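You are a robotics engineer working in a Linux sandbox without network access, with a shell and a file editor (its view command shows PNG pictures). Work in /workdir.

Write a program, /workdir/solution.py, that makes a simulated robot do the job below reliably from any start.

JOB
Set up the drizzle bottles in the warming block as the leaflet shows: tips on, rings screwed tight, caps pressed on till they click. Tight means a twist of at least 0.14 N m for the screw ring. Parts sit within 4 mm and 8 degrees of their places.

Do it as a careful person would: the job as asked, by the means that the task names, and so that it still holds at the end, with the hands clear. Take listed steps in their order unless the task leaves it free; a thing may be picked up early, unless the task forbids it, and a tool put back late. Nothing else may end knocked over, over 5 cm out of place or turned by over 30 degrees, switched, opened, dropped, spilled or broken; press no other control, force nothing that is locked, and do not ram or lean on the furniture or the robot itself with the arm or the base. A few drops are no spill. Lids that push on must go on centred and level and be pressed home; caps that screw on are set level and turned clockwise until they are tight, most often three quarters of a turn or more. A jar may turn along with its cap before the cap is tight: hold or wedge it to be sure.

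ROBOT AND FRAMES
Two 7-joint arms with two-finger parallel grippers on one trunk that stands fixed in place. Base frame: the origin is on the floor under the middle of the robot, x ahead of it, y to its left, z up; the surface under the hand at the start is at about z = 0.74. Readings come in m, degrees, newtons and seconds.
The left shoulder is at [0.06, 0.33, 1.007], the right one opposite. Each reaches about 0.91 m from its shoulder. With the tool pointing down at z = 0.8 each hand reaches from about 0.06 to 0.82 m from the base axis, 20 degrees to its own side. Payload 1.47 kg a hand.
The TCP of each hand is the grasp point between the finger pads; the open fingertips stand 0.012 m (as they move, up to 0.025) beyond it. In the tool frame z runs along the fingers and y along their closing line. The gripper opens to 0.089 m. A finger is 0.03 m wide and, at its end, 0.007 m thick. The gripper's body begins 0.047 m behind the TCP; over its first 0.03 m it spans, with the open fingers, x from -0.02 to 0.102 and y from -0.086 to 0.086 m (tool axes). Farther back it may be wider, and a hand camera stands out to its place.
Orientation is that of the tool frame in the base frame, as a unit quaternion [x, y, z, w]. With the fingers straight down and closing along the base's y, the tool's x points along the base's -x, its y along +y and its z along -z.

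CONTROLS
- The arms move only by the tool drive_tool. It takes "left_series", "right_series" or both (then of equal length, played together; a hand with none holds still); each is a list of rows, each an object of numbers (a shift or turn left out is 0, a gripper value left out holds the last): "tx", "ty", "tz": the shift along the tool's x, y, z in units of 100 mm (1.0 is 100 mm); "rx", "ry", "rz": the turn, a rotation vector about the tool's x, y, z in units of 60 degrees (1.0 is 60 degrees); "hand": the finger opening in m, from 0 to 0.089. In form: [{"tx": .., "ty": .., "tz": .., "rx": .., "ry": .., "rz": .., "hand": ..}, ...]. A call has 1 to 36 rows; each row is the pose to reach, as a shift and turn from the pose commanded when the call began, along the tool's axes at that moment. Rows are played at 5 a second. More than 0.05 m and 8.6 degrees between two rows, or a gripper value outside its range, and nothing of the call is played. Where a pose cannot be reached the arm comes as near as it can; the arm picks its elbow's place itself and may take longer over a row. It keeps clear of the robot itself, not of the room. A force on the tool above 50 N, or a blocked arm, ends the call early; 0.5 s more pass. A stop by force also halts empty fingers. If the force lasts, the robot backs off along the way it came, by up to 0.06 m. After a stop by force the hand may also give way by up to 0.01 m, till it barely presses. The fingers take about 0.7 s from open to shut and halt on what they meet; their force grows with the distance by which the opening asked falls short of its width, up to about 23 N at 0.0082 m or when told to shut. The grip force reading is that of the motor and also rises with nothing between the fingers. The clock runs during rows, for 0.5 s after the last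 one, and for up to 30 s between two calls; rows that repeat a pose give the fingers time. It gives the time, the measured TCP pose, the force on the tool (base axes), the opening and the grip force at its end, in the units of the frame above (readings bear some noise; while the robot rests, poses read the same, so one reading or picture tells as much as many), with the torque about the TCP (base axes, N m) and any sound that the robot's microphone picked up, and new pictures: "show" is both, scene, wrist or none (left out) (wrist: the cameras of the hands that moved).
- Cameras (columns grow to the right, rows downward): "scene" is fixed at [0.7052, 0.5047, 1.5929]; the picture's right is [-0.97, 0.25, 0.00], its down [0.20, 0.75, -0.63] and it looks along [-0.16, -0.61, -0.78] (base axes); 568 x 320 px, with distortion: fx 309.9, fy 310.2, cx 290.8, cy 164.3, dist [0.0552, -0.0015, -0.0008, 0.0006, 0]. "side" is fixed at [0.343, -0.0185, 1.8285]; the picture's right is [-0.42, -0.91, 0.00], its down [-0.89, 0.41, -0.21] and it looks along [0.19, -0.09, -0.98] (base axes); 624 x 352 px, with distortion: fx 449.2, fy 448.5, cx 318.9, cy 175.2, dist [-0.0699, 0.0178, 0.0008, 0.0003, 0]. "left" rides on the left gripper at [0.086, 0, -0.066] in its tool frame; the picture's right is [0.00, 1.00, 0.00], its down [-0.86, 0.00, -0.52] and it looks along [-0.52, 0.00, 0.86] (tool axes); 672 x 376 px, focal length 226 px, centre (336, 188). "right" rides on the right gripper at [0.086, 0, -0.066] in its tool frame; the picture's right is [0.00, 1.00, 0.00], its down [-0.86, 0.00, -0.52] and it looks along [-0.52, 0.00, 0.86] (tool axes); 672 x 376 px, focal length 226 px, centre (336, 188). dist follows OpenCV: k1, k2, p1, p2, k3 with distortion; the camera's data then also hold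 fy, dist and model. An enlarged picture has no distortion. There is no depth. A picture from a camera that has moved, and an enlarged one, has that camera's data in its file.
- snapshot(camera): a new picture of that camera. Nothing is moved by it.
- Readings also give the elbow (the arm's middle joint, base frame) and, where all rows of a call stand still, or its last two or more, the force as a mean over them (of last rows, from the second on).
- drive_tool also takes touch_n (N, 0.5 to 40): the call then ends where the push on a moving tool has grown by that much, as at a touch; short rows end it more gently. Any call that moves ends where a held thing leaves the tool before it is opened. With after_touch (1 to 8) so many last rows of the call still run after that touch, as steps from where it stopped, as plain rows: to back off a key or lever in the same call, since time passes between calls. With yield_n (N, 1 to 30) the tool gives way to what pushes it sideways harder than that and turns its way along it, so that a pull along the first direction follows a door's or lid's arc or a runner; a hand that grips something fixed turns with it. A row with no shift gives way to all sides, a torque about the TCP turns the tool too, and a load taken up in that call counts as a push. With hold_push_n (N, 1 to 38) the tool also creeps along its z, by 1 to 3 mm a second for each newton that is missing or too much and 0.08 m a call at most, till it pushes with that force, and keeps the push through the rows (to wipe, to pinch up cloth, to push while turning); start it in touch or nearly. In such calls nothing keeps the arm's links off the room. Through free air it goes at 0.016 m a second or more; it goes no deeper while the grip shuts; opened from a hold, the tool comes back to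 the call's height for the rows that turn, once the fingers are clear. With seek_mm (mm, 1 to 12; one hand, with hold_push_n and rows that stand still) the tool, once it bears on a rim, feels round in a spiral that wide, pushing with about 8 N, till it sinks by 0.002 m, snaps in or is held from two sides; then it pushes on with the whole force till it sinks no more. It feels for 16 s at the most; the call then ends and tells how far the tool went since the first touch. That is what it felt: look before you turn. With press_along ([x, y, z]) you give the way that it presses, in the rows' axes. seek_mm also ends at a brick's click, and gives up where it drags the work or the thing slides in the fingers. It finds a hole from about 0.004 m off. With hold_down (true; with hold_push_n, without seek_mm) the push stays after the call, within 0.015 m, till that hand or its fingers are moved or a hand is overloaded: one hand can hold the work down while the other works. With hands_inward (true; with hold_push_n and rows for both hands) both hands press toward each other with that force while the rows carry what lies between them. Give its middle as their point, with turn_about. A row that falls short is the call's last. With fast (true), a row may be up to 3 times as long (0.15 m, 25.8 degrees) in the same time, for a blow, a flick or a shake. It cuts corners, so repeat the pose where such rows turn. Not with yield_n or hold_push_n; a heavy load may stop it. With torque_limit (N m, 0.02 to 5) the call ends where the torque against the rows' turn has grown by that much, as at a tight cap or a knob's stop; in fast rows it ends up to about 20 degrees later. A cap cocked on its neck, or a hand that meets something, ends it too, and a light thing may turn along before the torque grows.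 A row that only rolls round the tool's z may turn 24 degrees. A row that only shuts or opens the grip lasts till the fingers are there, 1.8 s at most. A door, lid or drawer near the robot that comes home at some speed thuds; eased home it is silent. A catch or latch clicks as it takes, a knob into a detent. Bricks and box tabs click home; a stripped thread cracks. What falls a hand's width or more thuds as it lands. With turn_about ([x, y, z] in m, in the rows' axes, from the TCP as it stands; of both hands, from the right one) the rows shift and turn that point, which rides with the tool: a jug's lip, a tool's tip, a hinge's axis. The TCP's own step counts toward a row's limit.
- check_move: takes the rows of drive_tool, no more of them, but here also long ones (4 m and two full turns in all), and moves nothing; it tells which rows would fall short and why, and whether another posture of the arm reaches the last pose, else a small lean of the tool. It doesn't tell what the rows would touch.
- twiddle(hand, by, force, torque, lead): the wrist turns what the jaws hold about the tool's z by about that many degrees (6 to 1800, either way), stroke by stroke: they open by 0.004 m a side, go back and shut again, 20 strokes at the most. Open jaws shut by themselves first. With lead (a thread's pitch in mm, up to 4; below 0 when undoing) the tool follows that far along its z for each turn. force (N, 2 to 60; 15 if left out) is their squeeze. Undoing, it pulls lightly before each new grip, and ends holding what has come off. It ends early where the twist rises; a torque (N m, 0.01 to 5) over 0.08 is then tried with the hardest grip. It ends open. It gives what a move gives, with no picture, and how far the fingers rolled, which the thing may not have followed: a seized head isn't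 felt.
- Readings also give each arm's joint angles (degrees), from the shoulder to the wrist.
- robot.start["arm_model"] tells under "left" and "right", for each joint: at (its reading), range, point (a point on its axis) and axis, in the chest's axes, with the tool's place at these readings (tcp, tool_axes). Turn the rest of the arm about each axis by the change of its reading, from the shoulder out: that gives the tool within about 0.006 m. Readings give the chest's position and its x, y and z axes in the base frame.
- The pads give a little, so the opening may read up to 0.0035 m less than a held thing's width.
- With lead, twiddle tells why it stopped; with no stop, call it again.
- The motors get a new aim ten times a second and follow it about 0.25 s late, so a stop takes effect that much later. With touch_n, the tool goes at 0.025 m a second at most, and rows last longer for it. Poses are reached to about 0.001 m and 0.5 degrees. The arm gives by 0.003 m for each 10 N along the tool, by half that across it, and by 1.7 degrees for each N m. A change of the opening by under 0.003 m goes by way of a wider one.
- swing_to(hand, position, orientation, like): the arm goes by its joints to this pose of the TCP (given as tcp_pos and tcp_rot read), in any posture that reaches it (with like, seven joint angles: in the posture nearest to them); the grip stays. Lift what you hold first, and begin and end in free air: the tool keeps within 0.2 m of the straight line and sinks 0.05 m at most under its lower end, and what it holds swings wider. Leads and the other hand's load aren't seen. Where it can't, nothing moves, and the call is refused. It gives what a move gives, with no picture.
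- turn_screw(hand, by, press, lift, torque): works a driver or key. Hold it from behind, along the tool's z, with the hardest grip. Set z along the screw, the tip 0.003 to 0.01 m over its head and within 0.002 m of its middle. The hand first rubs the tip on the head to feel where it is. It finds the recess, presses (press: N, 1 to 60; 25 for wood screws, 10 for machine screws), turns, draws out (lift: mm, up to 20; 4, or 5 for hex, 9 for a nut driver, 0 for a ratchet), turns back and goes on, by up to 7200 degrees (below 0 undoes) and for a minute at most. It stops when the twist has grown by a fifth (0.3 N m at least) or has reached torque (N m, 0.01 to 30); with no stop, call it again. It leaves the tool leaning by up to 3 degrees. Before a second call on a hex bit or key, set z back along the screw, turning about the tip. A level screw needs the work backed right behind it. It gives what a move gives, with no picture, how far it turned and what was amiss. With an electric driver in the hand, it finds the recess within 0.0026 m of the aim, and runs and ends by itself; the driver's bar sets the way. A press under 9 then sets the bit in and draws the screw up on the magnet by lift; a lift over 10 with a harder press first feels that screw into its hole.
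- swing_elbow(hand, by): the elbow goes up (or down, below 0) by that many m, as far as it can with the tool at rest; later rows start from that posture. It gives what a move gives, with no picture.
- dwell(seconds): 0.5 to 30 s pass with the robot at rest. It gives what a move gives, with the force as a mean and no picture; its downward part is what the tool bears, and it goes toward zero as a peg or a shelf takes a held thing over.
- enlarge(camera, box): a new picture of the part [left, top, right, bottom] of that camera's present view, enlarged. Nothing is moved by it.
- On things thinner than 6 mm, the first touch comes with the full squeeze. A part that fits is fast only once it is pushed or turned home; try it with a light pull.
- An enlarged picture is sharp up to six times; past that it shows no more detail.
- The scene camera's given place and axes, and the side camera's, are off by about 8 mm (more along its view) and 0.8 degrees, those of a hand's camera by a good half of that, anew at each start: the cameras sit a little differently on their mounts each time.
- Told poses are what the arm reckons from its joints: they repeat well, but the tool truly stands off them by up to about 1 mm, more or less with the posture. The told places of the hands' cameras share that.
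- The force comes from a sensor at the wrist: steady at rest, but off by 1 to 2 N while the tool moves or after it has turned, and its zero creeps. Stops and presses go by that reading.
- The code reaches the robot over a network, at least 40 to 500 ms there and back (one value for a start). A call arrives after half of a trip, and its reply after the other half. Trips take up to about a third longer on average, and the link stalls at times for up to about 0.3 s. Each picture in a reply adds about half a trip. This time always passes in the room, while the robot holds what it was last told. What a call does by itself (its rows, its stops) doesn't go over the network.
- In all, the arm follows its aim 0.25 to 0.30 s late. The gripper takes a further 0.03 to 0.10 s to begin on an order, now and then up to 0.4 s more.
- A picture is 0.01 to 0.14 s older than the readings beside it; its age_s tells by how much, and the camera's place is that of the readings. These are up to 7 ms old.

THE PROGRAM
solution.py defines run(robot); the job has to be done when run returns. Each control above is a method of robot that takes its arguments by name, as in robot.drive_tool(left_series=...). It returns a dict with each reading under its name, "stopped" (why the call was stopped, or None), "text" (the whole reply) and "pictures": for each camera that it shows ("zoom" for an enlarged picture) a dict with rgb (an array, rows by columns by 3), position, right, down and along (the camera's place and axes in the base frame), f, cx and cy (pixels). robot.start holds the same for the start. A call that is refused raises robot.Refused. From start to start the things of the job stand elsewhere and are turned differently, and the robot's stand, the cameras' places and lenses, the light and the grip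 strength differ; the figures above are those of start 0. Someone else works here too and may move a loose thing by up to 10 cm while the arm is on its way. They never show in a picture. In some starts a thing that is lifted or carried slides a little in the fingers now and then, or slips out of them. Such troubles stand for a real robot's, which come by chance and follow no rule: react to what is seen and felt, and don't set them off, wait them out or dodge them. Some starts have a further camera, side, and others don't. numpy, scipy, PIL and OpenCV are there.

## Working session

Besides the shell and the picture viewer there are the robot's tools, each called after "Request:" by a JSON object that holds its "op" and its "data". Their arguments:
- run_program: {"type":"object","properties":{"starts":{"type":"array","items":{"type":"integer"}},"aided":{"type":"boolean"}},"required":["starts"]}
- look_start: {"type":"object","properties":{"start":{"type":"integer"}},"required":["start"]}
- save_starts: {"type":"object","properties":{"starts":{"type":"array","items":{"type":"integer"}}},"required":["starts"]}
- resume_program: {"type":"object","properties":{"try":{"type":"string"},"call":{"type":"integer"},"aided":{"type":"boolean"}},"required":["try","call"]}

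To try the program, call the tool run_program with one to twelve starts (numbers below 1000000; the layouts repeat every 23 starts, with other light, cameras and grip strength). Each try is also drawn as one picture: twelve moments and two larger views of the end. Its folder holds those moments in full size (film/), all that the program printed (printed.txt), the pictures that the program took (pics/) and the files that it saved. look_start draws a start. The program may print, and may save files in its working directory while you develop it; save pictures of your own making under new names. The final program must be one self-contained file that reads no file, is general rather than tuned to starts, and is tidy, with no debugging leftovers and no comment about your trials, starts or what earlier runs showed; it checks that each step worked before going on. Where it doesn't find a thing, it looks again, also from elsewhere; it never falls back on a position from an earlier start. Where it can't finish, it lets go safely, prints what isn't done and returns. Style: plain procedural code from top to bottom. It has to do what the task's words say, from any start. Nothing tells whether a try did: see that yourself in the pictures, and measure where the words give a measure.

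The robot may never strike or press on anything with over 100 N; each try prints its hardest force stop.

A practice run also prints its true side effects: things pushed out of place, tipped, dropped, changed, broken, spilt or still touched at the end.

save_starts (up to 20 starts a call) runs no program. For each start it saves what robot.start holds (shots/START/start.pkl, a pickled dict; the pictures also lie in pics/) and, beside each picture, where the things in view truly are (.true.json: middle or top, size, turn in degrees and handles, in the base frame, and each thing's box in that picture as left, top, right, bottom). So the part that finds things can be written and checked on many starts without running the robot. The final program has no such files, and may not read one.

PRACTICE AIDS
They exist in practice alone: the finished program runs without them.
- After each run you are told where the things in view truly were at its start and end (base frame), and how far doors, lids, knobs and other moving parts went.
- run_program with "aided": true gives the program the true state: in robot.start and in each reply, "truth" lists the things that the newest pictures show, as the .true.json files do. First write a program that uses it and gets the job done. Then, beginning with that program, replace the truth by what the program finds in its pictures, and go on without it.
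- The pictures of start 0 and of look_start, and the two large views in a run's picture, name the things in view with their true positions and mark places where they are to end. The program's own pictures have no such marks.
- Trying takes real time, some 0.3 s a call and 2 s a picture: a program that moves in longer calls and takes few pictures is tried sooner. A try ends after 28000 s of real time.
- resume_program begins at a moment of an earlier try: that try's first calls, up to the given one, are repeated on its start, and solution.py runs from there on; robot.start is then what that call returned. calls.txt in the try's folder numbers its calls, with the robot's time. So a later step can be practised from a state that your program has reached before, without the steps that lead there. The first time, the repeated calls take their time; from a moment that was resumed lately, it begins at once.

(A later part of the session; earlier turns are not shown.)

```bash
cd /workdir/dev; cat src/p25_find.py
```

```text
# ---------------------------------------------------------------------------------------------
# Finding the loose parts
# ---------------------------------------------------------------------------------------------
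# The share of its outline that must lie on edges for a loose part to count as found.
LEAST_SHARE = {"bottle": 0.3, "tip": 0.22, "ring": 0.33, "cap": 0.28}


def resting_turns(kind):
    """The ways a part may stand, lie or lean, as rotations."""
    tilts = {"bottle": {0: range(0, 90, 15), 90: range(0, 360, 8)},
             "tip": {0: [0], 107: range(0, 360, 18)},
             "ring": {0: [0], 180: [0], 22: range(0, 360, 45), 40: range(0, 360, 40), 90: range(0, 360, 20)},
             "cap": {0: [0], 180: [0], 90: range(0, 360, 24)}}[kind]
    turns = [turn(UP, yaw) @ turn([0, 1, 0], tilt) for tilt in tilts for yaw in tilts[tilt]]
    on_edge = [turn(UP, yaw) @ turn([0, 1, 0], 90) @ turn(UP, 45) for yaw in range(0, 360, 12)]
    return np.array(turns + on_edge * (kind == "bottle"))


def any_turns(kind):
    """Rotations that point a part every way."""
    step, spins = (10, (0, 30, 60)) if kind == "bottle" else (20, (0,))
    return np.array([turn(UP, yaw) @ turn([0, 1, 0], tilt) @ turn(UP, spin)
                     for tilt in range(0, 181, step) for spin in spins
                     for yaw in np.arange(0, 360, step / (np.sin(np.radians(tilt)) + 0.001))])


def lowest(kind, pose):
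    """The height of a part's lowest point."""
    upward = pose[..., 2, :3]
    if kind == "bottle":
        return pose[..., 2, 3] + upward[..., 2] * BODY_HEIGHT / 2 - np.abs(upward) @ BODY_CORE - BODY_ROUNDING
    radius, height = np.array(PROFILE[kind]).T
    return pose[..., 2, 3] + np.min(upward[..., 2:] * height - length(upward[..., :2])[..., None] * radius, -1)


def centre_of(part):
    return place(part["pose"], [UP * HEIGHT[part["kind"]] / 2])[0]


def anchor_of(kind):
    """The point of a part by which it is spotted."""
    return UP * (0.105 if kind == "bottle" else HEIGHT[kind] / 2)


def inside(box, points, margin=0.0):
    """Which points lie over or under a box."""
    return (np.abs(place(inverse(box[0]), points)[..., :2]) < np.asarray(box[1])[:2] + margin).all(-1)


def floors_near(spot, reach):
    """The heights of the surfaces within reach of a spot."""
    board = world["board"], BOARD_SIZE / 2
    there = [not inside(board, [spot], -reach)[0], inside(board, [spot], reach)[0], inside(block_box(), [spot])[0]]
    return np.array([TABLE_Z, TABLE_Z + BOARD_SIZE[2], TABLE_Z + BOARD_SIZE[2] + BLOCK_SIZE[2]])[there]


def edge_maps(view):
    """Coarse maps of how near an edge lies, for eight directions, and the size of their cells in pixels."""
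    if "maps" not in view:
        camera = camera_of(view)
        cell = max(1, round(0.0011 * view["f"] * -camera[2, 2] / (camera[2, 3] - TABLE_Z)))
        maps = []
        for angle in np.arange(8) * np.pi / 8:
            strength = edge_strength(view["tensor"], np.array([np.cos(angle), np.sin(angle)], np.float32))
            strength = cv2.dilate(strength / (2 + strength), np.ones((cell, cell), np.uint8))
            maps.append(cv2.GaussianBlur(strength[cell // 2::cell, cell // 2::cell], (0, 0), 0.9))
        view["maps"] = (np.array(maps) * 255 + 0.5).astype(np.uint8), cell
    return view["maps"]


def busyness(views, points, boxes):
    """How strongly all views show edges that run several ways at each of some rows of points."""
    total, count = np.zeros(points.shape[:2]), np.zeros(points.shape[:2])
    for view in views:
        if "busy" not in view:
            energy = view["tensor"][..., :1] + view["tensor"][..., 2:]
            mean = cv2.GaussianBlur(view["tensor"] * energy / (2 + energy ** 2), (0, 0), 5.0 * edge_maps(view)[1])
            view["busy"] = (mean[..., 0] + mean[..., 2]) / 2 - np.hypot((mean[..., 0] - mean[..., 2]) / 2, mean[..., 1])
        uv = project(view, points)
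        shown = in_picture(view, uv, 6) & ~hidden_in(view, points.reshape(-1, 3), boxes).reshape(total.shape)
        total += shown * np.log(np.maximum(sample(view["busy"], uv), 0) + 0.004)
        count += shown
    return np.exp(total / np.maximum(count, 1)) * (count > 0)


def busy_spots(views, heights, middle, half, boxes):
    """Places at these heights over the table that are busier than their surroundings, the busiest first."""
    axes = [np.arange(m - h, m + h, 0.004) for m, h in zip(middle, half)] + [TABLE_Z + np.array(heights)]
    grid = np.stack(np.meshgrid(*axes, indexing="ij"), -1).swapaxes(0, 2)
    busy = np.array([busyness(views, layer, boxes) for layer in grid])
    peaks = (busy == maximum_filter(busy, 5)) & (busy > 0.03)
    return list(grid[peaks][np.argsort(-busy[peaks])])


def views_on(views, spot, boxes):
    """The three views that look most steeply down on a spot."""
    good = [view for view in views
            if in_picture(view, project(view, [spot]), 8)[0] and not hidden_in(view, spot[None], boxes)[0]]
    return sorted(good, key=lambda view: unit(spot - camera_of(view)[:3, 3])[2])[:3]


def fit_stack(views, layers, pose, pivot, spread, widths, boxes, floor=None):
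    """Fits the pose of the lowest of some stacked parts; spread is for shifts, and for turns about the pivot height.

    With floor, the part rests at that height."""
    kind, middle = next(iter(layers)), frame(at=UP * pivot)

    def pose_at(x):
        moved = shifted(pose @ middle @ nudge(x * [0, 0, 0, 1, 1, 1]) @ inverse(middle), x[..., :3])
        return moved if floor is None else shifted(moved, (floor + x[..., 2] - lowest(kind, moved))[..., None] * UP)

    spread = np.array(spread) * ([1] * 5 + [1 if kind == "bottle" else 0.01])
    x, share = fit_edges(views, outline_of(layers), lambda x, view: inverse(camera_of(view)) @ pose_at(x),
                         spread, widths, boxes)
    return dict(kind=kind, pose=pose_at(x), share=share, floor=floor)


def fit_part(views, kind, pose, spread, widths, boxes, floor=None):
    return fit_stack(views, {kind: 0.0}, pose, HEIGHT[kind] / 2, spread, widths, boxes, floor)


def best_of(fits):
    return max(fits, key=lambda part: part["share"], default=None)


def best_anchor(views, kind, rot, anchors, boxes):
    """How well the outline of a part so turned meets the views' edges at the best of some places, and that pose."""
    anchor, outline = anchor_of(kind), outline_of({kind: 0.0})
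    total, count = np.where(least_gap(anchors[:, None], 0.0035, floor_boxes()) < 0, -np.inf, 0.0), 0
    for view in views:
        to_camera = inverse(camera_of(view)) @ frame(rot, anchors.mean(0) - rot @ anchor)
        _, uv, normal, _ = visible_edges(view, outline, to_camera, boxes, 1.6)
        maps, cell = edge_maps(view)
        shift = project(view, anchors) - project(view, [anchors.mean(0)])
        u, v = np.moveaxis(((uv[:, None] + shift + 0.5) / cell).astype(int), -1, 0)
        bins = np.round(np.arctan2(normal[:, 1], normal[:, 0]) * 8 / np.pi).astype(int) % 8
        total += maps[bins[:, None], v.clip(0, maps.shape[1] - 1), u.clip(0, maps.shape[2] - 1)].sum(0) / 255
        count += len(uv)
    return total.max() / (count + 10), frame(rot, anchors[total.argmax()] - rot @ anchor)


def scan(views, kind, spot, reach, boxes):
    """Tries every resting pose of a kind of part around spot (for a bottle: its neck) and fits the best ones."""
    steps, floors = np.arange(-reach, reach + 0.001, 0.002), floors_near(spot, reach + 0.02)
    grid, ranked = np.array(list(itertools.product(spot[0] + steps, spot[1] + steps, floors))), []
    for rot in resting_turns(kind):
        rise = (rot @ anchor_of(kind))[2] - lowest(kind, frame(rot))
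        if np.abs(floors + rise - spot[2]).min() <= 0.045:
            ranked.append(best_anchor(views, kind, rot, grid + UP * rise, boxes))
    ranked.sort(key=lambda entry: -entry[0])
    spread, widths = [0.004, 0.004, 0.002, 8, 8, 8], [0.002, 0.0015, 0.001, 0.0005, 0.0003]
    return [fit_part(views, kind, pose, spread, widths, boxes, lowest(kind, pose))
            for worth, pose in ranked[:4] if worth > 0.17]


def fit_perched(views, kind, pose, boxes):
    return fit_part(views, kind, pose, [0.005, 0.005, 0.005, 8, 8, 15], [0.003, 0.002, 0.001, 0.0005, 0.0003], boxes)


def scan_perched(views, kind, spot, boxes):
    """Like scan, for a part that lies on, leans against or sticks in the block or what stands there."""
    steps, turns = np.linspace(-0.012, 0.012, 9), any_turns(kind)
    anchors = spot + np.array(list(itertools.product(steps, steps, 1.5 * steps)))
    poses = frame(turns, spot - turns @ anchor_of(kind))
    touching = np.abs(clearance(poses, part_balls(kind), block_walls() + boxes[1:])) < 0.02
    ranked = [best_anchor(views, kind, rot, anchors, boxes)
              for rot in turns[touching & (lowest(kind, poses) > TABLE_Z - 0.01)]]
    ranked.sort(key=lambda entry: -entry[0])
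    return [fit_perched(views, kind, pose, boxes) for worth, pose in ranked[:8] if worth > 0.17]


def polish(views, fits, boxes):
    """The best of some fits after each has been shaken out of near misses and tried end for end."""
    dice, kind, better = np.random.default_rng(0), fits[0]["kind"], []
    flips = [frame()] + [frame(turn([0, 1, 0], 180), UP * HEIGHT[kind])] * (180 in REST_TILTS[kind])
    for part, flip in itertools.product(fits, flips):
        for _ in range(4):
            shaken = part["pose"] @ flip @ nudge(dice.normal(size=6) * [0.0007, 0.0007, 0.0007, 3, 3, 1])
            better.append(fit_part(views, kind, shaken, [0.003, 0.003, 0.002, 6, 6, 6],
                                   [0.0007, 0.0005, 0.0003, 0.0002], boxes, part["floor"]))
    return best_of(fits + better)


def tilt_of(pose):
    return angle_between(pose[:3, 2], UP)


def squared_up(part, within=10):
    """A part's pose with its y level and, if it nearly stands or lies flat, doing so exactly."""
    kind, pose = part["kind"], part["pose"]
    tilt = tilt_of(pose)
    tilt = next((rest for rest in REST_TILTS[kind] if abs(rest - tilt) < within), tilt)
    ahead = pose[:3, 0] if tilt in (0, 180) else pose[:3, 2]
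    rot = turn(UP, np.degrees(np.arctan2(ahead[1], ahead[0]))) @ turn([0, 1, 0], tilt)
    return frame(rot, centre_of(part) - rot[:, 2] * HEIGHT[kind] / 2)


def wall_colours(views, pose, radius, heights, out, boxes):
    """The colours along a line up a part's wall on the side that faces out."""
    return colours_at(views, place(pose, radius * out + np.outer(heights, UP)), pose[:3, :3] @ out, boxes)


def bottle_tints(views, pose, boxes):
    """The colour of a bottle's filling against that of its neck, for each view and each side or edge facing it."""
    tints = []
    for view, angle in itertools.product(views, range(0, 360, 45)):
        out, (radius, facing) = turn(UP, angle)[:, 0], (0.0285, 0.45) if angle % 90 else (0.022, 0.3)
        if unit(camera_of(view)[:3, 3] - place(pose, [UP * BODY_HEIGHT / 2])[0]) @ pose[:3, :3] @ out > facing:
            body = wall_colours([view], pose, radius, (0.015, 0.03, 0.045, 0.06, 0.072), out, boxes)
            neck = wall_colours([view], pose, 0.0128, (0.098, 0.103, 0.108), out, boxes)
            if min(len(body), len(neck)) > 1:
                tints.append(np.median(body, 0) / np.median(neck, 0))
    return tints


def filling_of(bottle):
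    """The name of a bottle's colour, or None if its sides haven't been seen."""
    if not bottle["tints"]:
        return None
    tints = np.array(bottle["tints"])
    light, pink = np.median(tints[:, 0]), np.percentile(pinkness(tints), 60)
    return "pink" if pink > 0.125 and light > 0.38 else "dark" if light < 0.48 else "white"


def colour_suits(views, kind, pose, boxes):
    """Whether a supposed cap is red and a supposed ring white."""
    if kind not in ("ring", "cap"):
        return True
    sides, radius = turn(UP, np.arange(0, 360, 45))[..., 0], RADIUS[kind]
    rim = sides * radius * (0.87 if kind == "ring" else 0.7)
    colours = np.vstack([wall_colours(views, pose, radius, [HEIGHT[kind] / 2], out, boxes) for out in sides]
                        + [colours_at(views, place(pose, rim + UP * z), way * pose[:3, 2], boxes)
                           for z, way in ((0.0, -1), (HEIGHT[kind], 1))])
    if len(colours) < 2:
        return False
    if kind == "cap":
        red, green, blue = np.log(colours).T
        return np.percentile(red - green - 0.5 * np.abs(green - blue), 70) > 0.55
    light = np.percentile(colours, 90, axis=0)
    return light.min() > 80 and light.min() > 0.68 * light.max()


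def measured(views, fit, boxes):
    """What a fit tells of a loose part, or None if it doesn't show one."""
    kind, pose = fit["kind"], fit["pose"] if fit["floor"] is None else squared_up(fit)
    if fit["share"] < LEAST_SHARE[kind] or collides(fit, []) or not colour_suits(views, kind, pose, boxes):
        return None
    return dict(fit, pose=pose, tints=bottle_tints(views, fit["pose"], boxes) if kind == "bottle" else [])


def collides(fit, others):
    """Whether a fitted part would have to overlap the block or other parts."""
    block = block_walls() if fit["floor"] is None else [block_box()]
    return clearance(fit["pose"], part_balls(fit["kind"]) * [1, 1, 1, 0.45], block + boxes_of(others)[1:]) < 0


def boxes_of(parts):
    return [block_box()] + [box for part in parts for box in part_boxes(part)]


def doubt(part):
    """How much to distrust a find because closer looks found nothing of its kind there."""
    return 0.15 * sum(kind == part["kind"] and length(at - centre_of(part)) < 0.015 for kind, at in world["mirages"])


def resting_fits(views, kind, known):
    """Fits of a kind of part wherever one may rest on the table, on the board or on the block."""
    far, boxes = world["board"][0, 3] + BOARD_SIZE[0] / 2 + 0.02, boxes_of(known)
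    table = [(far + 0.26) / 2, world["board"][1, 3]], [(far - 0.26) / 2, 0.6]
    spots = busy_spots(views, [0.022], *table, boxes)[:45]
    if kind == "bottle":
        spots += busy_spots(views, [0.12], *table, boxes)[:45]
    else:
        spots += busy_spots(views, [0.078], world["block"][:2, 3], BLOCK_SIZE[:2] / 2, boxes)[:4 * len(known[:3])]
    return [best_of(scan(good, kind, spot, 0.012, boxes)) for spot in spots if (good := views_on(views, spot, boxes))]


def blanked(view, boxes):
    """A view without the edges that these boxes account for."""
    keep, corners = np.ones(view["colour"].shape[:2], np.uint8), np.array(list(itertools.product((-1, 1), repeat=3)))
    for pose, half in boxes:
        outline = cv2.convexHull(project(view, place(pose, corners * np.add(half, 0.003))).astype(np.int32))
        cv2.fillConvexPoly(keep, outline, 0)
    return {key: view[key] for key in view.keys() - {"busy", "maps"}} | {"tensor": view["tensor"] * keep[..., None]}


def perched_fits(views, kind, known):
    """Fits of a kind of part wherever one may have come to lie on or against the block."""
    boxes, half = boxes_of(known), BLOCK_SIZE[:2] / 2 + HEIGHT[kind]
    views = [blanked(view, boxes[1:]) for view in views]
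    spots = busy_spots(views, np.arange(0.012, 0.2, 0.008), world["block"][:2, 3], half, boxes)
    spots = [spot for spot in spots if least_gap(spot[None], 0.005, [block_box()] + floor_boxes()) > 0][:12]
    return [best_of(scan_perched(good, kind, spot, boxes)) for spot in spots if (good := views_on(views, spot, boxes))]


def choose(views, fits, known):
    """The known parts, and as many of the most credible fits as their kind still lacks."""
    parts, boxes = list(known), boxes_of(known)
    for fit in sorted(filter(None, fits), key=lambda fit: doubt(fit) - fit["share"]):
        kind = fit["kind"]
        if lacks(parts, kind) and fit["share"] > LEAST_SHARE[kind] and not collides(fit, parts):
            if tilt_of(fit["pose"]) > 8 and kind == "ring":
                fit = polish(views_on(views, centre_of(fit), boxes), [fit], boxes)
            part = measured(views, fit, boxes)
            parts += [dict(part, well=None, tries=0)] if part else []
    return parts


def lacks(parts, kind):
    return sum(part["kind"] == kind for part in parts) < len(WELLS)


def find_parts(views, parts, fallen):
    """The given parts and the further ones that the views show. If some may have fallen, odd poses are tried too."""
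    kinds, given = ("bottle", "ring", "cap", "tip"), len(parts)
    for kind in kinds:
        if lacks(parts, kind):
            parts = choose(views, resting_fits(views, kind, parts), parts)
    unsure = [part for part in parts[given:] if part["share"] - doubt(part) < LEAST_SHARE[part["kind"]]]
    parts = [part for part in parts if not any(part is other for other in unsure)]
    for kind in kinds:
        if fallen and lacks(parts, kind):
            parts = choose(views, perched_fits(views, kind, parts) + [p for p in unsure if p["kind"] == kind], parts)
    return parts
```

```bash
cd /workdir/dev; cat src/p50_job.py
```

```text
# ---------------------------------------------------------------------------------------------
# Handling one part
# ---------------------------------------------------------------------------------------------
def has_tip(ring):
    return any(part["kind"] == "tip" for part in stack_in(ring["well"]))


def open_wells(part):
    """The wells that a part may go to, if it's the turn of its kind."""
    level = list(SEAT).index(part["kind"])
    if level != min(len(stack_in(well)) for well in WELLS):
        return []
    wells = [well for well in WELLS if len(stack_in(well)) == level]
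    if level > 0 or (filling_of(part) is None and len(wells) == 1):
        return wells
    return [well for well in wells if world["labels"][well] == filling_of(part)]


def plan_for(part):
    """A plan to seat a part or, failing that, to lay it where it can be taken better."""
    seating = plan_seating(part, open_wells(part)) if open_wells(part) else None
    if seating is not None and part.get("laid"):
        return seating
    return first_fair(itertools.chain([seating], relay_plans(part)))


def feel_toward(robot, hand, target, step, force=4.0):
    """Moves toward target till the tool touches something. Returns the reply and how far it stayed short."""
    way = unit(target[:3, 3] - tool_pose(hand)[:3, 3])
    reply = glide(robot, hand, target, step, touch_n=force)
    return reply, (target[:3, 3] - tool_pose(hand)[:3, 3]) @ way


def let_go(robot, hand, opening, back):
    set_opening(robot, hand, opening)
    world["held"].pop(hand, None)
    glide(robot, hand, backed_off(tool_pose(hand), back))


def poise(robot, part, plan):
    """Takes a hand to a part and plans anew from a close look, till the plan stands. Returns that plan."""
    for looks in range(4):
        hand, ready = plan["hand"], backed_off(plan["pick"], APPROACH)
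        if abs(opening_of(hand) - plan["opening"]) > 0.002:
            set_opening(robot, hand, plan["opening"])
        if looks and alike(ready, tool_pose(hand), 0.08):
            move(robot, hand, ready)
            return plan
        make_room(robot, hand)
        travel(robot, hand, ready, plan["pick_joints"])
        look_closely(robot, hand, part)
        plan = plan_for(part)
        if plan is None:
            break
    raise RuntimeError(f"no grasp suits a {part['kind']}")


def hold(hand, part, grip, lay_at=None):
    """Notes that a part is in the hand."""
    forget(part)
    part.update(grip=grip, lay_at=lay_at, well=None, tries=0)
    world["held"][hand] = part


def roll_over(robot, hand, bottle):
    """Turns a bottle that lies on a long edge, and is held by two others, till it will settle on a face."""
    middle = centre_of(bottle)
    turned = frame(turn(bottle["pose"][:3, 2], 30.0), middle + 0.012 * UP) @ shifted(tool_pose(hand), -middle)
    glide(robot, hand, shifted(tool_pose(hand), 0.012 * UP))
    glide(robot, hand, turned, touch_n=5.0)
    feel_toward(robot, hand, shifted(tool_pose(hand), -0.018 * UP), 0.002)


def take_up(robot, part, plan):
    """Grasps a loose part and lifts it."""
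    part["tries"] += 1
    plan = poise(robot, part, plan)
    kind, hand, pick = part["kind"], plan["hand"], plan["pick"]
    _, short = feel_toward(robot, hand, backed_off(pick, 0.012), 0.015)
    if short < 0.003:
        reply, short = feel_toward(robot, hand, pick, 0.002)
        if short < 0.004:
            if reply["stopped"]:
                glide(robot, hand, backed_off(tool_pose(hand), 0.0015))
            set_opening(robot, hand, 0.0)
            if holds(hand, kind) or (plan["opening"] == PINCH_OPEN[kind] and not is_empty(hand)):
                hold(hand, part, inverse(tool_pose(hand)) @ pick @ inverse(plan["tool"]),
                     None if plan["well"] is not None else round(tilt_of(plan["target"])))
                move(robot, hand, shifted(tool_pose(hand), 0.05 * UP))
                return
            if kind == "bottle" and tilt_of(part["pose"]) > 45 and opening_of(hand) > WIDTH[kind]:
                roll_over(robot, hand, part)
            world["surveyed"] = not is_empty(hand)
    world["failed"].append((hand, pick))
    let_go(robot, hand, plan["opening"], APPROACH - 0.01)
    raise RuntimeError(f"a {kind} wasn't grasped")


def release(robot, hand, depth):
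    """Lowers the held part by up to depth till it bears on something, and lets go."""
    part = world["held"][hand]
    feel_toward(robot, hand, shifted(tool_pose(hand), -depth * UP), 0.002 + depth / 50, 3.0)
    part["pose"] = tool_pose(hand) @ part["grip"]
    pose = squared_up(part, 45)
    floor = floors_near(centre_of(part), 0.0)[-1]
    part.update(pose=shifted(pose, (floor - lowest(part["kind"], pose)) * UP), floor=floor, tries=0, laid=True)
    world["parts"].append(part)
    let_go(robot, hand, max(OPEN_FOR[part["kind"]], opening_of(hand) + 0.01), 0.05)


def lay_down(robot, hand):
    """Puts the held part down on a free spot."""
    part = world["held"][hand]
    tilts = ([] if part["lay_at"] is None else [part["lay_at"]]) + list(REST_TILTS[part["kind"]]) + [125]
    options = (lay_option(hand, part, inverse(part["grip"]), tilt) for tilt in tilts)
    option = next((option for option in options if np.isfinite(option["cost"])), None)
    if option is None:
        travel(robot, hand, frame(tool_axes(0.0, 0.0), free_spots(part)[0] + 0.15 * UP))
        release(robot, hand, 0.15)
    else:
        travel(robot, hand, shifted(option["put"], 0.04 * UP), option["put_joints"])
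        _, short = feel_toward(robot, hand, shifted(option["put"], 0.008 * UP), 0.015)
        release(robot, hand, 0.014 if short < 0.002 else 0.001)


def press_cap(robot, hand, put, heard):
    """Presses a cap that has found the nozzle till it clicks. Returns whether it did."""
    for force in (8.0, 16.0, 25.0):
        if "snap" not in heard:
            heard = feel_toward(robot, hand, shifted(put, -0.012 * UP), 0.0015, force)[0].get("heard") or ""
    return "snap" in heard


def seat(robot, hand, option):
    """Lowers the held part into a well or onto the bottle there and lets go once it's home."""
    part, well = world["held"][hand], option["well"]
    kind = part["kind"]
    part["tries"] += 1
    travel(robot, hand, shifted(option["put"], HOVER[kind] * UP), option["put_joints"])
    if not (find_well if kind == "bottle" else find_stack)(robot, hand, well):
        world["doubtful"].add(well)
        world["failed"].append((hand, option["put"]))
        raise RuntimeError(f"the seat for a {kind} doesn't look as it should")
    find_grip(robot, hand)
    target = frame(option["target"][:3, :3], seat_pose(kind, well)[:3, 3])
    put = target @ inverse(part["grip"])
    if not np.isfinite(place_option(hand, kind, inverse(part["grip"]), target[None], 0.02, stack_in(well))["cost"]):
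        raise RuntimeError(f"a {kind} has shifted in the fingers")
    move(robot, hand, shifted(put, HOVER[kind] * UP))
    reply, short = feel_toward(robot, hand, shifted(put, (ENTRY[kind] + 0.005) * UP), 0.015)
    if short < 0.002:
        move(robot, hand, shifted(put, (ENTRY[kind] + 0.003) * UP))
        reply, _ = feel_toward(robot, hand, shifted(put, -0.006 * UP), 0.002)
    for force in (8.0, 12.0, 15.0) * (kind == "bottle"):
        if 0.002 < tool_pose(hand)[2, 3] - put[2, 3] < WELL_DEPTH - 0.004:
            feel_toward(robot, hand, shifted(put, -0.006 * UP), 0.002, force)
    home = holds(hand, kind) and tool_pose(hand)[2, 3] - put[2, 3] < (0.01 if kind == "bottle" else 0.0035)
    if home and kind == "cap":
        home = press_cap(robot, hand, put, reply.get("heard") or "")
    if not home:
        glide(robot, hand, shifted(put, HOVER[kind] * UP))
        raise RuntimeError(f"a {kind} didn't go home")
    part.update(pose=target, well=well, fast=kind != "ring", tries=0)
    world["parts"].append(part)
    let_go(robot, hand, OPEN_FOR[kind], 0.07)
    world["doubtful"].add(well)
    if inspect(robot, hand, part) is not None:
        world["doubtful"].discard(well)


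def deliver(robot, hand):
    """Seats the held part if that can be done, else puts it down."""
    part = world["held"][hand]
    wells = open_wells(part) if part["lay_at"] is None and part["tries"] < MOST_TRIES and not world["doubtful"] else []
    option = min((seat_option(hand, part, inverse(part["grip"]), well) for well in wells),
                 key=lambda option: option["cost"], default=None)
    if option is not None and np.isfinite(option["cost"]):
        seat(robot, hand, option)
    else:
        lay_down(robot, hand)


def poise_over(robot, part):
    """Takes the handier hand over a seated part. Returns the hand and the tool's axes for gripping it from above."""
    upright = frame(tool_axes(0.0, 0.0), TOP_GRIP * UP)
    options = {hand: seat_option(hand, dict(kind="ring"), upright, part["well"], 0.015) for hand in HANDS}
    hand = min(HANDS, key=lambda hand: options[hand]["cost"])
    make_room(robot, hand)
    set_opening(robot, hand, OPEN_FOR["ring"])
    ready = within_reach(hand, backed_off(options[hand]["put"], 0.075), centre_of(part))
    if ready is None:
        raise RuntimeError("a well is out of reach")
    travel(robot, hand, ready, options[hand]["put_joints"])
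    return hand, options[hand]["put"][:3, :3]


def grip_seated(robot, part):
    """Grips a part on a bottle from above. Returns the hand and the pose that it came down from."""
    kind, (hand, axes) = part["kind"], poise_over(robot, part)
    ready = tool_pose(hand)
    if inspect(robot, hand, part) is not None:
        grasp = frame(axes, part["pose"][:3, 3] + TOP_GRIP * UP)
        move(robot, hand, ready)
        if (feel_toward(robot, hand, backed_off(grasp, 0.025), 0.015)[1] < 0.003
                and feel_toward(robot, hand, grasp, 0.003)[1] < 0.003):
            set_opening(robot, hand, 0.0)
            if holds(hand, kind):
                return hand, ready
            if opening_of(hand) < WIDTH[kind]:
                forget(part)
                world["surveyed"] = False
        let_go(robot, hand, OPEN_FOR[kind], 0.03)
        glide(robot, hand, ready)
    world["doubtful"].add(part["well"])
    raise RuntimeError(f"a {kind} on its bottle wasn't gripped")


def twist(robot, hand, by, **options):
    return note(robot.twiddle(hand=hand, by=by, force=20, lead=np.sign(by) * 1000 * THREAD_PITCH, **options))


def tighten(robot, ring):
    """Screws a ring that sits on its thread down till it's tight."""
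    ring["tries"] += 1
    (hand, ready), stopped = grip_seated(robot, ring), None
    for _ in range(4):
        stopped = stopped or twist(robot, hand, 800, torque=TIGHT)["stopped"]
    glide(robot, hand, backed_off(tool_pose(hand), 0.03))
    travel(robot, hand, ready)
    ring["pose"][2, 3] = stack_in(ring["well"])[0]["pose"][2, 3] + SEAT["ring"]
    over = inspect(robot, hand, ring)
    ring["fast"] = "torque asked for" in (stopped or "") and over is not None and abs(over) < 0.003 and has_tip(ring)
    if not ring["fast"]:
        ring["pose"][2, 3] += np.clip(over or 0.0, 0.0, THREAD_START - SEAT["ring"])
        raise RuntimeError("a ring isn't tight yet")


def press_home(robot, cap):
    """Presses on a cap that was left on its nozzle without a click being heard."""
    cap["tries"] += 1
    hand, _ = grip_seated(robot, cap)
    clicked = press_cap(robot, hand, tool_pose(hand), "")
    let_go(robot, hand, OPEN_FOR["cap"], 0.07)
    over = inspect(robot, hand, cap)
    cap["fast"] = over is not None and (clicked or over < 0.002)


def take_off(robot, part):
    """Takes a part that doesn't sit right off its bottle again."""
    hand, _ = grip_seated(robot, part)
    if part["kind"] == "ring":
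        for _ in range(3):
            twist(robot, hand, -900)
            if holds(hand, "ring"):
                break
        else:
            glide(robot, hand, backed_off(tool_pose(hand), 0.07))
            raise RuntimeError("a ring didn't come off")
    hold(hand, part, inverse(frame(tool_axes(0.0, 0.0), TOP_GRIP * UP)))
    move(robot, hand, shifted(tool_pose(hand), 0.06 * UP))


def review(robot, well):
    """Looks at what stands in a well. If the topmost part isn't there, it's struck off and a new survey is due."""
    stack = stack_in(well)
    if stack and inspect(robot, poise_over(robot, stack[-1])[0], stack[-1]) is not None:
        world["doubtful"].discard(well)
        return
    world["surveyed"] = False
    if stack:
        forget(stack.pop())
    if not stack:
        world["doubtful"].discard(well)


def suppose_seated(kind, well):
    """Notes that a part may already sit at a well, which is then to be reviewed."""
    pose = shifted(seat_pose(kind, well), (kind == "ring") * (SEAT["ring"] - THREAD_START) / 2 * UP)
    world["parts"].append(dict(kind=kind, pose=pose, well=well, fast=kind in ("bottle", "tip"), tries=0, tints=[]))
    world["doubtful"].add(well)


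# ---------------------------------------------------------------------------------------------
# The job
# ---------------------------------------------------------------------------------------------
def steps_left():
    done = {(part["kind"], part["well"]) for part in world["parts"] if part["well"] is not None and part["fast"]}
    return [(kind, well) for kind in SEAT for well in WELLS if (kind, well) not in done]


def fetch_next(robot):
    """Takes up the part whose turn it is, but first any that the set-up bottles would box in."""
    loose = [part for part in world["parts"] if part["well"] is None]
    loose.sort(key=lambda part: (part["tries"], -tilt_of(part["pose"])))
    due = [part for part in loose if open_wells(part)]
    boxed_in = (part for part in loose
                if part["kind"] != "bottle" and part["tries"] < 2 and not open_wells(part) and gets_boxed_in(part))
    in_the_way = (part for part in loose for other in due if 0 < length(centre_of(part) - centre_of(other)) < 0.09)
    plan = first_fair(plan_for(part) for part in itertools.chain(boxed_in, due, in_the_way))
    if plan is None:
        kind, well = steps_left()[0]
        if any(part["kind"] == kind for part in loose):
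            world["surveyed"] = False
        else:
            suppose_seated(kind, well)
        raise RuntimeError(f"no {kind} is at hand")
    take_up(robot, plan["part"], plan)


def next_step(robot):
    slack = [part for part in world["parts"] if part["well"] is not None and not part["fast"]]
    if world["held"]:
        deliver(robot, next(iter(world["held"])))
    elif not world["surveyed"]:
        survey(robot)
    elif world["doubtful"]:
        review(robot, min(world["doubtful"]))
    elif slack and slack[0]["kind"] == "ring" and slack[0]["tries"] < 3 and has_tip(slack[0]):
        tighten(robot, slack[0])
    elif slack and slack[0]["kind"] == "cap" and slack[0]["tries"] < 2:
        press_home(robot, slack[0])
    elif slack:
        take_off(robot, slack[0])
    else:
        fetch_next(robot)


def take_stock(robot):
    """After a setback: notes whether a held part has been lost. One lost over its seat may have fallen into place."""
    note(robot.dwell(seconds=1.0))
    for hand, part in list(world["held"].items()):
        if not holds(hand, part["kind"]):
            part["tries"] = MOST_TRIES
        if is_empty(hand):
            del world["held"][hand]
            world["surveyed"] = False
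            for well in open_wells(part):
                if length((tool_pose(hand) @ part["grip"] - seat_pose(part["kind"], well))[:2, 3]) < 0.01:
                    suppose_seated(part["kind"], well)


def attempt(robot, step, *arguments):
    """Carries a step out. Returns whether it went through."""
    try:
        step(robot, *arguments)
        return True
    except (RuntimeError, ValueError, robot.Refused) as trouble:
        print("Setback:", trouble)
        take_stock(robot)
        return False


def begin(robot):
    world.clear()
    world.update(parts=[], held={}, failed=[], mirages=[], doubtful=set(), calibrated=set(), surveyed=False, block=None,
                 labels=None, mount={hand: frame() for hand in HANDS}, dice=np.random.default_rng(0))
    pictures = note(robot.start)["pictures"]
    world["lens"] = {hand: (pictures[hand]["f"], np.array(pictures[hand]["rgb"].shape[1::-1], float)) for hand in HANDS}
    load_arms(robot.start)


def finish(robot):
    """Puts down what is held, takes the hands clear and tells what isn't done."""
    for step, *arguments in ((lay_down,), (lay_down,), (release, 0.35)):
        for hand in list(world["held"]):
            attempt(robot, step, hand, *arguments)
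    for hand in HANDS:
        if not attempt(robot, rest, [hand]):
            attempt(robot, glide, hand, shifted(tool_pose(hand), 0.1 * UP))
    left = [f"{kind} at well {well + 1}" for kind, well in steps_left()]
    print("Not done (wells count from the right): " + ", ".join(left) if left else "All three bottles are set up.")


def run(robot):
    begin(robot)
    fewest_left, setbacks = len(steps_left()), 0
    for _ in range(MOST_STEPS):
        setbacks += not attempt(robot, next_step)
        if len(steps_left()) < fewest_left and not world["doubtful"]:
            fewest_left, setbacks = len(steps_left()), 0
        if fewest_left == 0 or setbacks > MOST_SETBACKS:
            break
    finish(robot)
```

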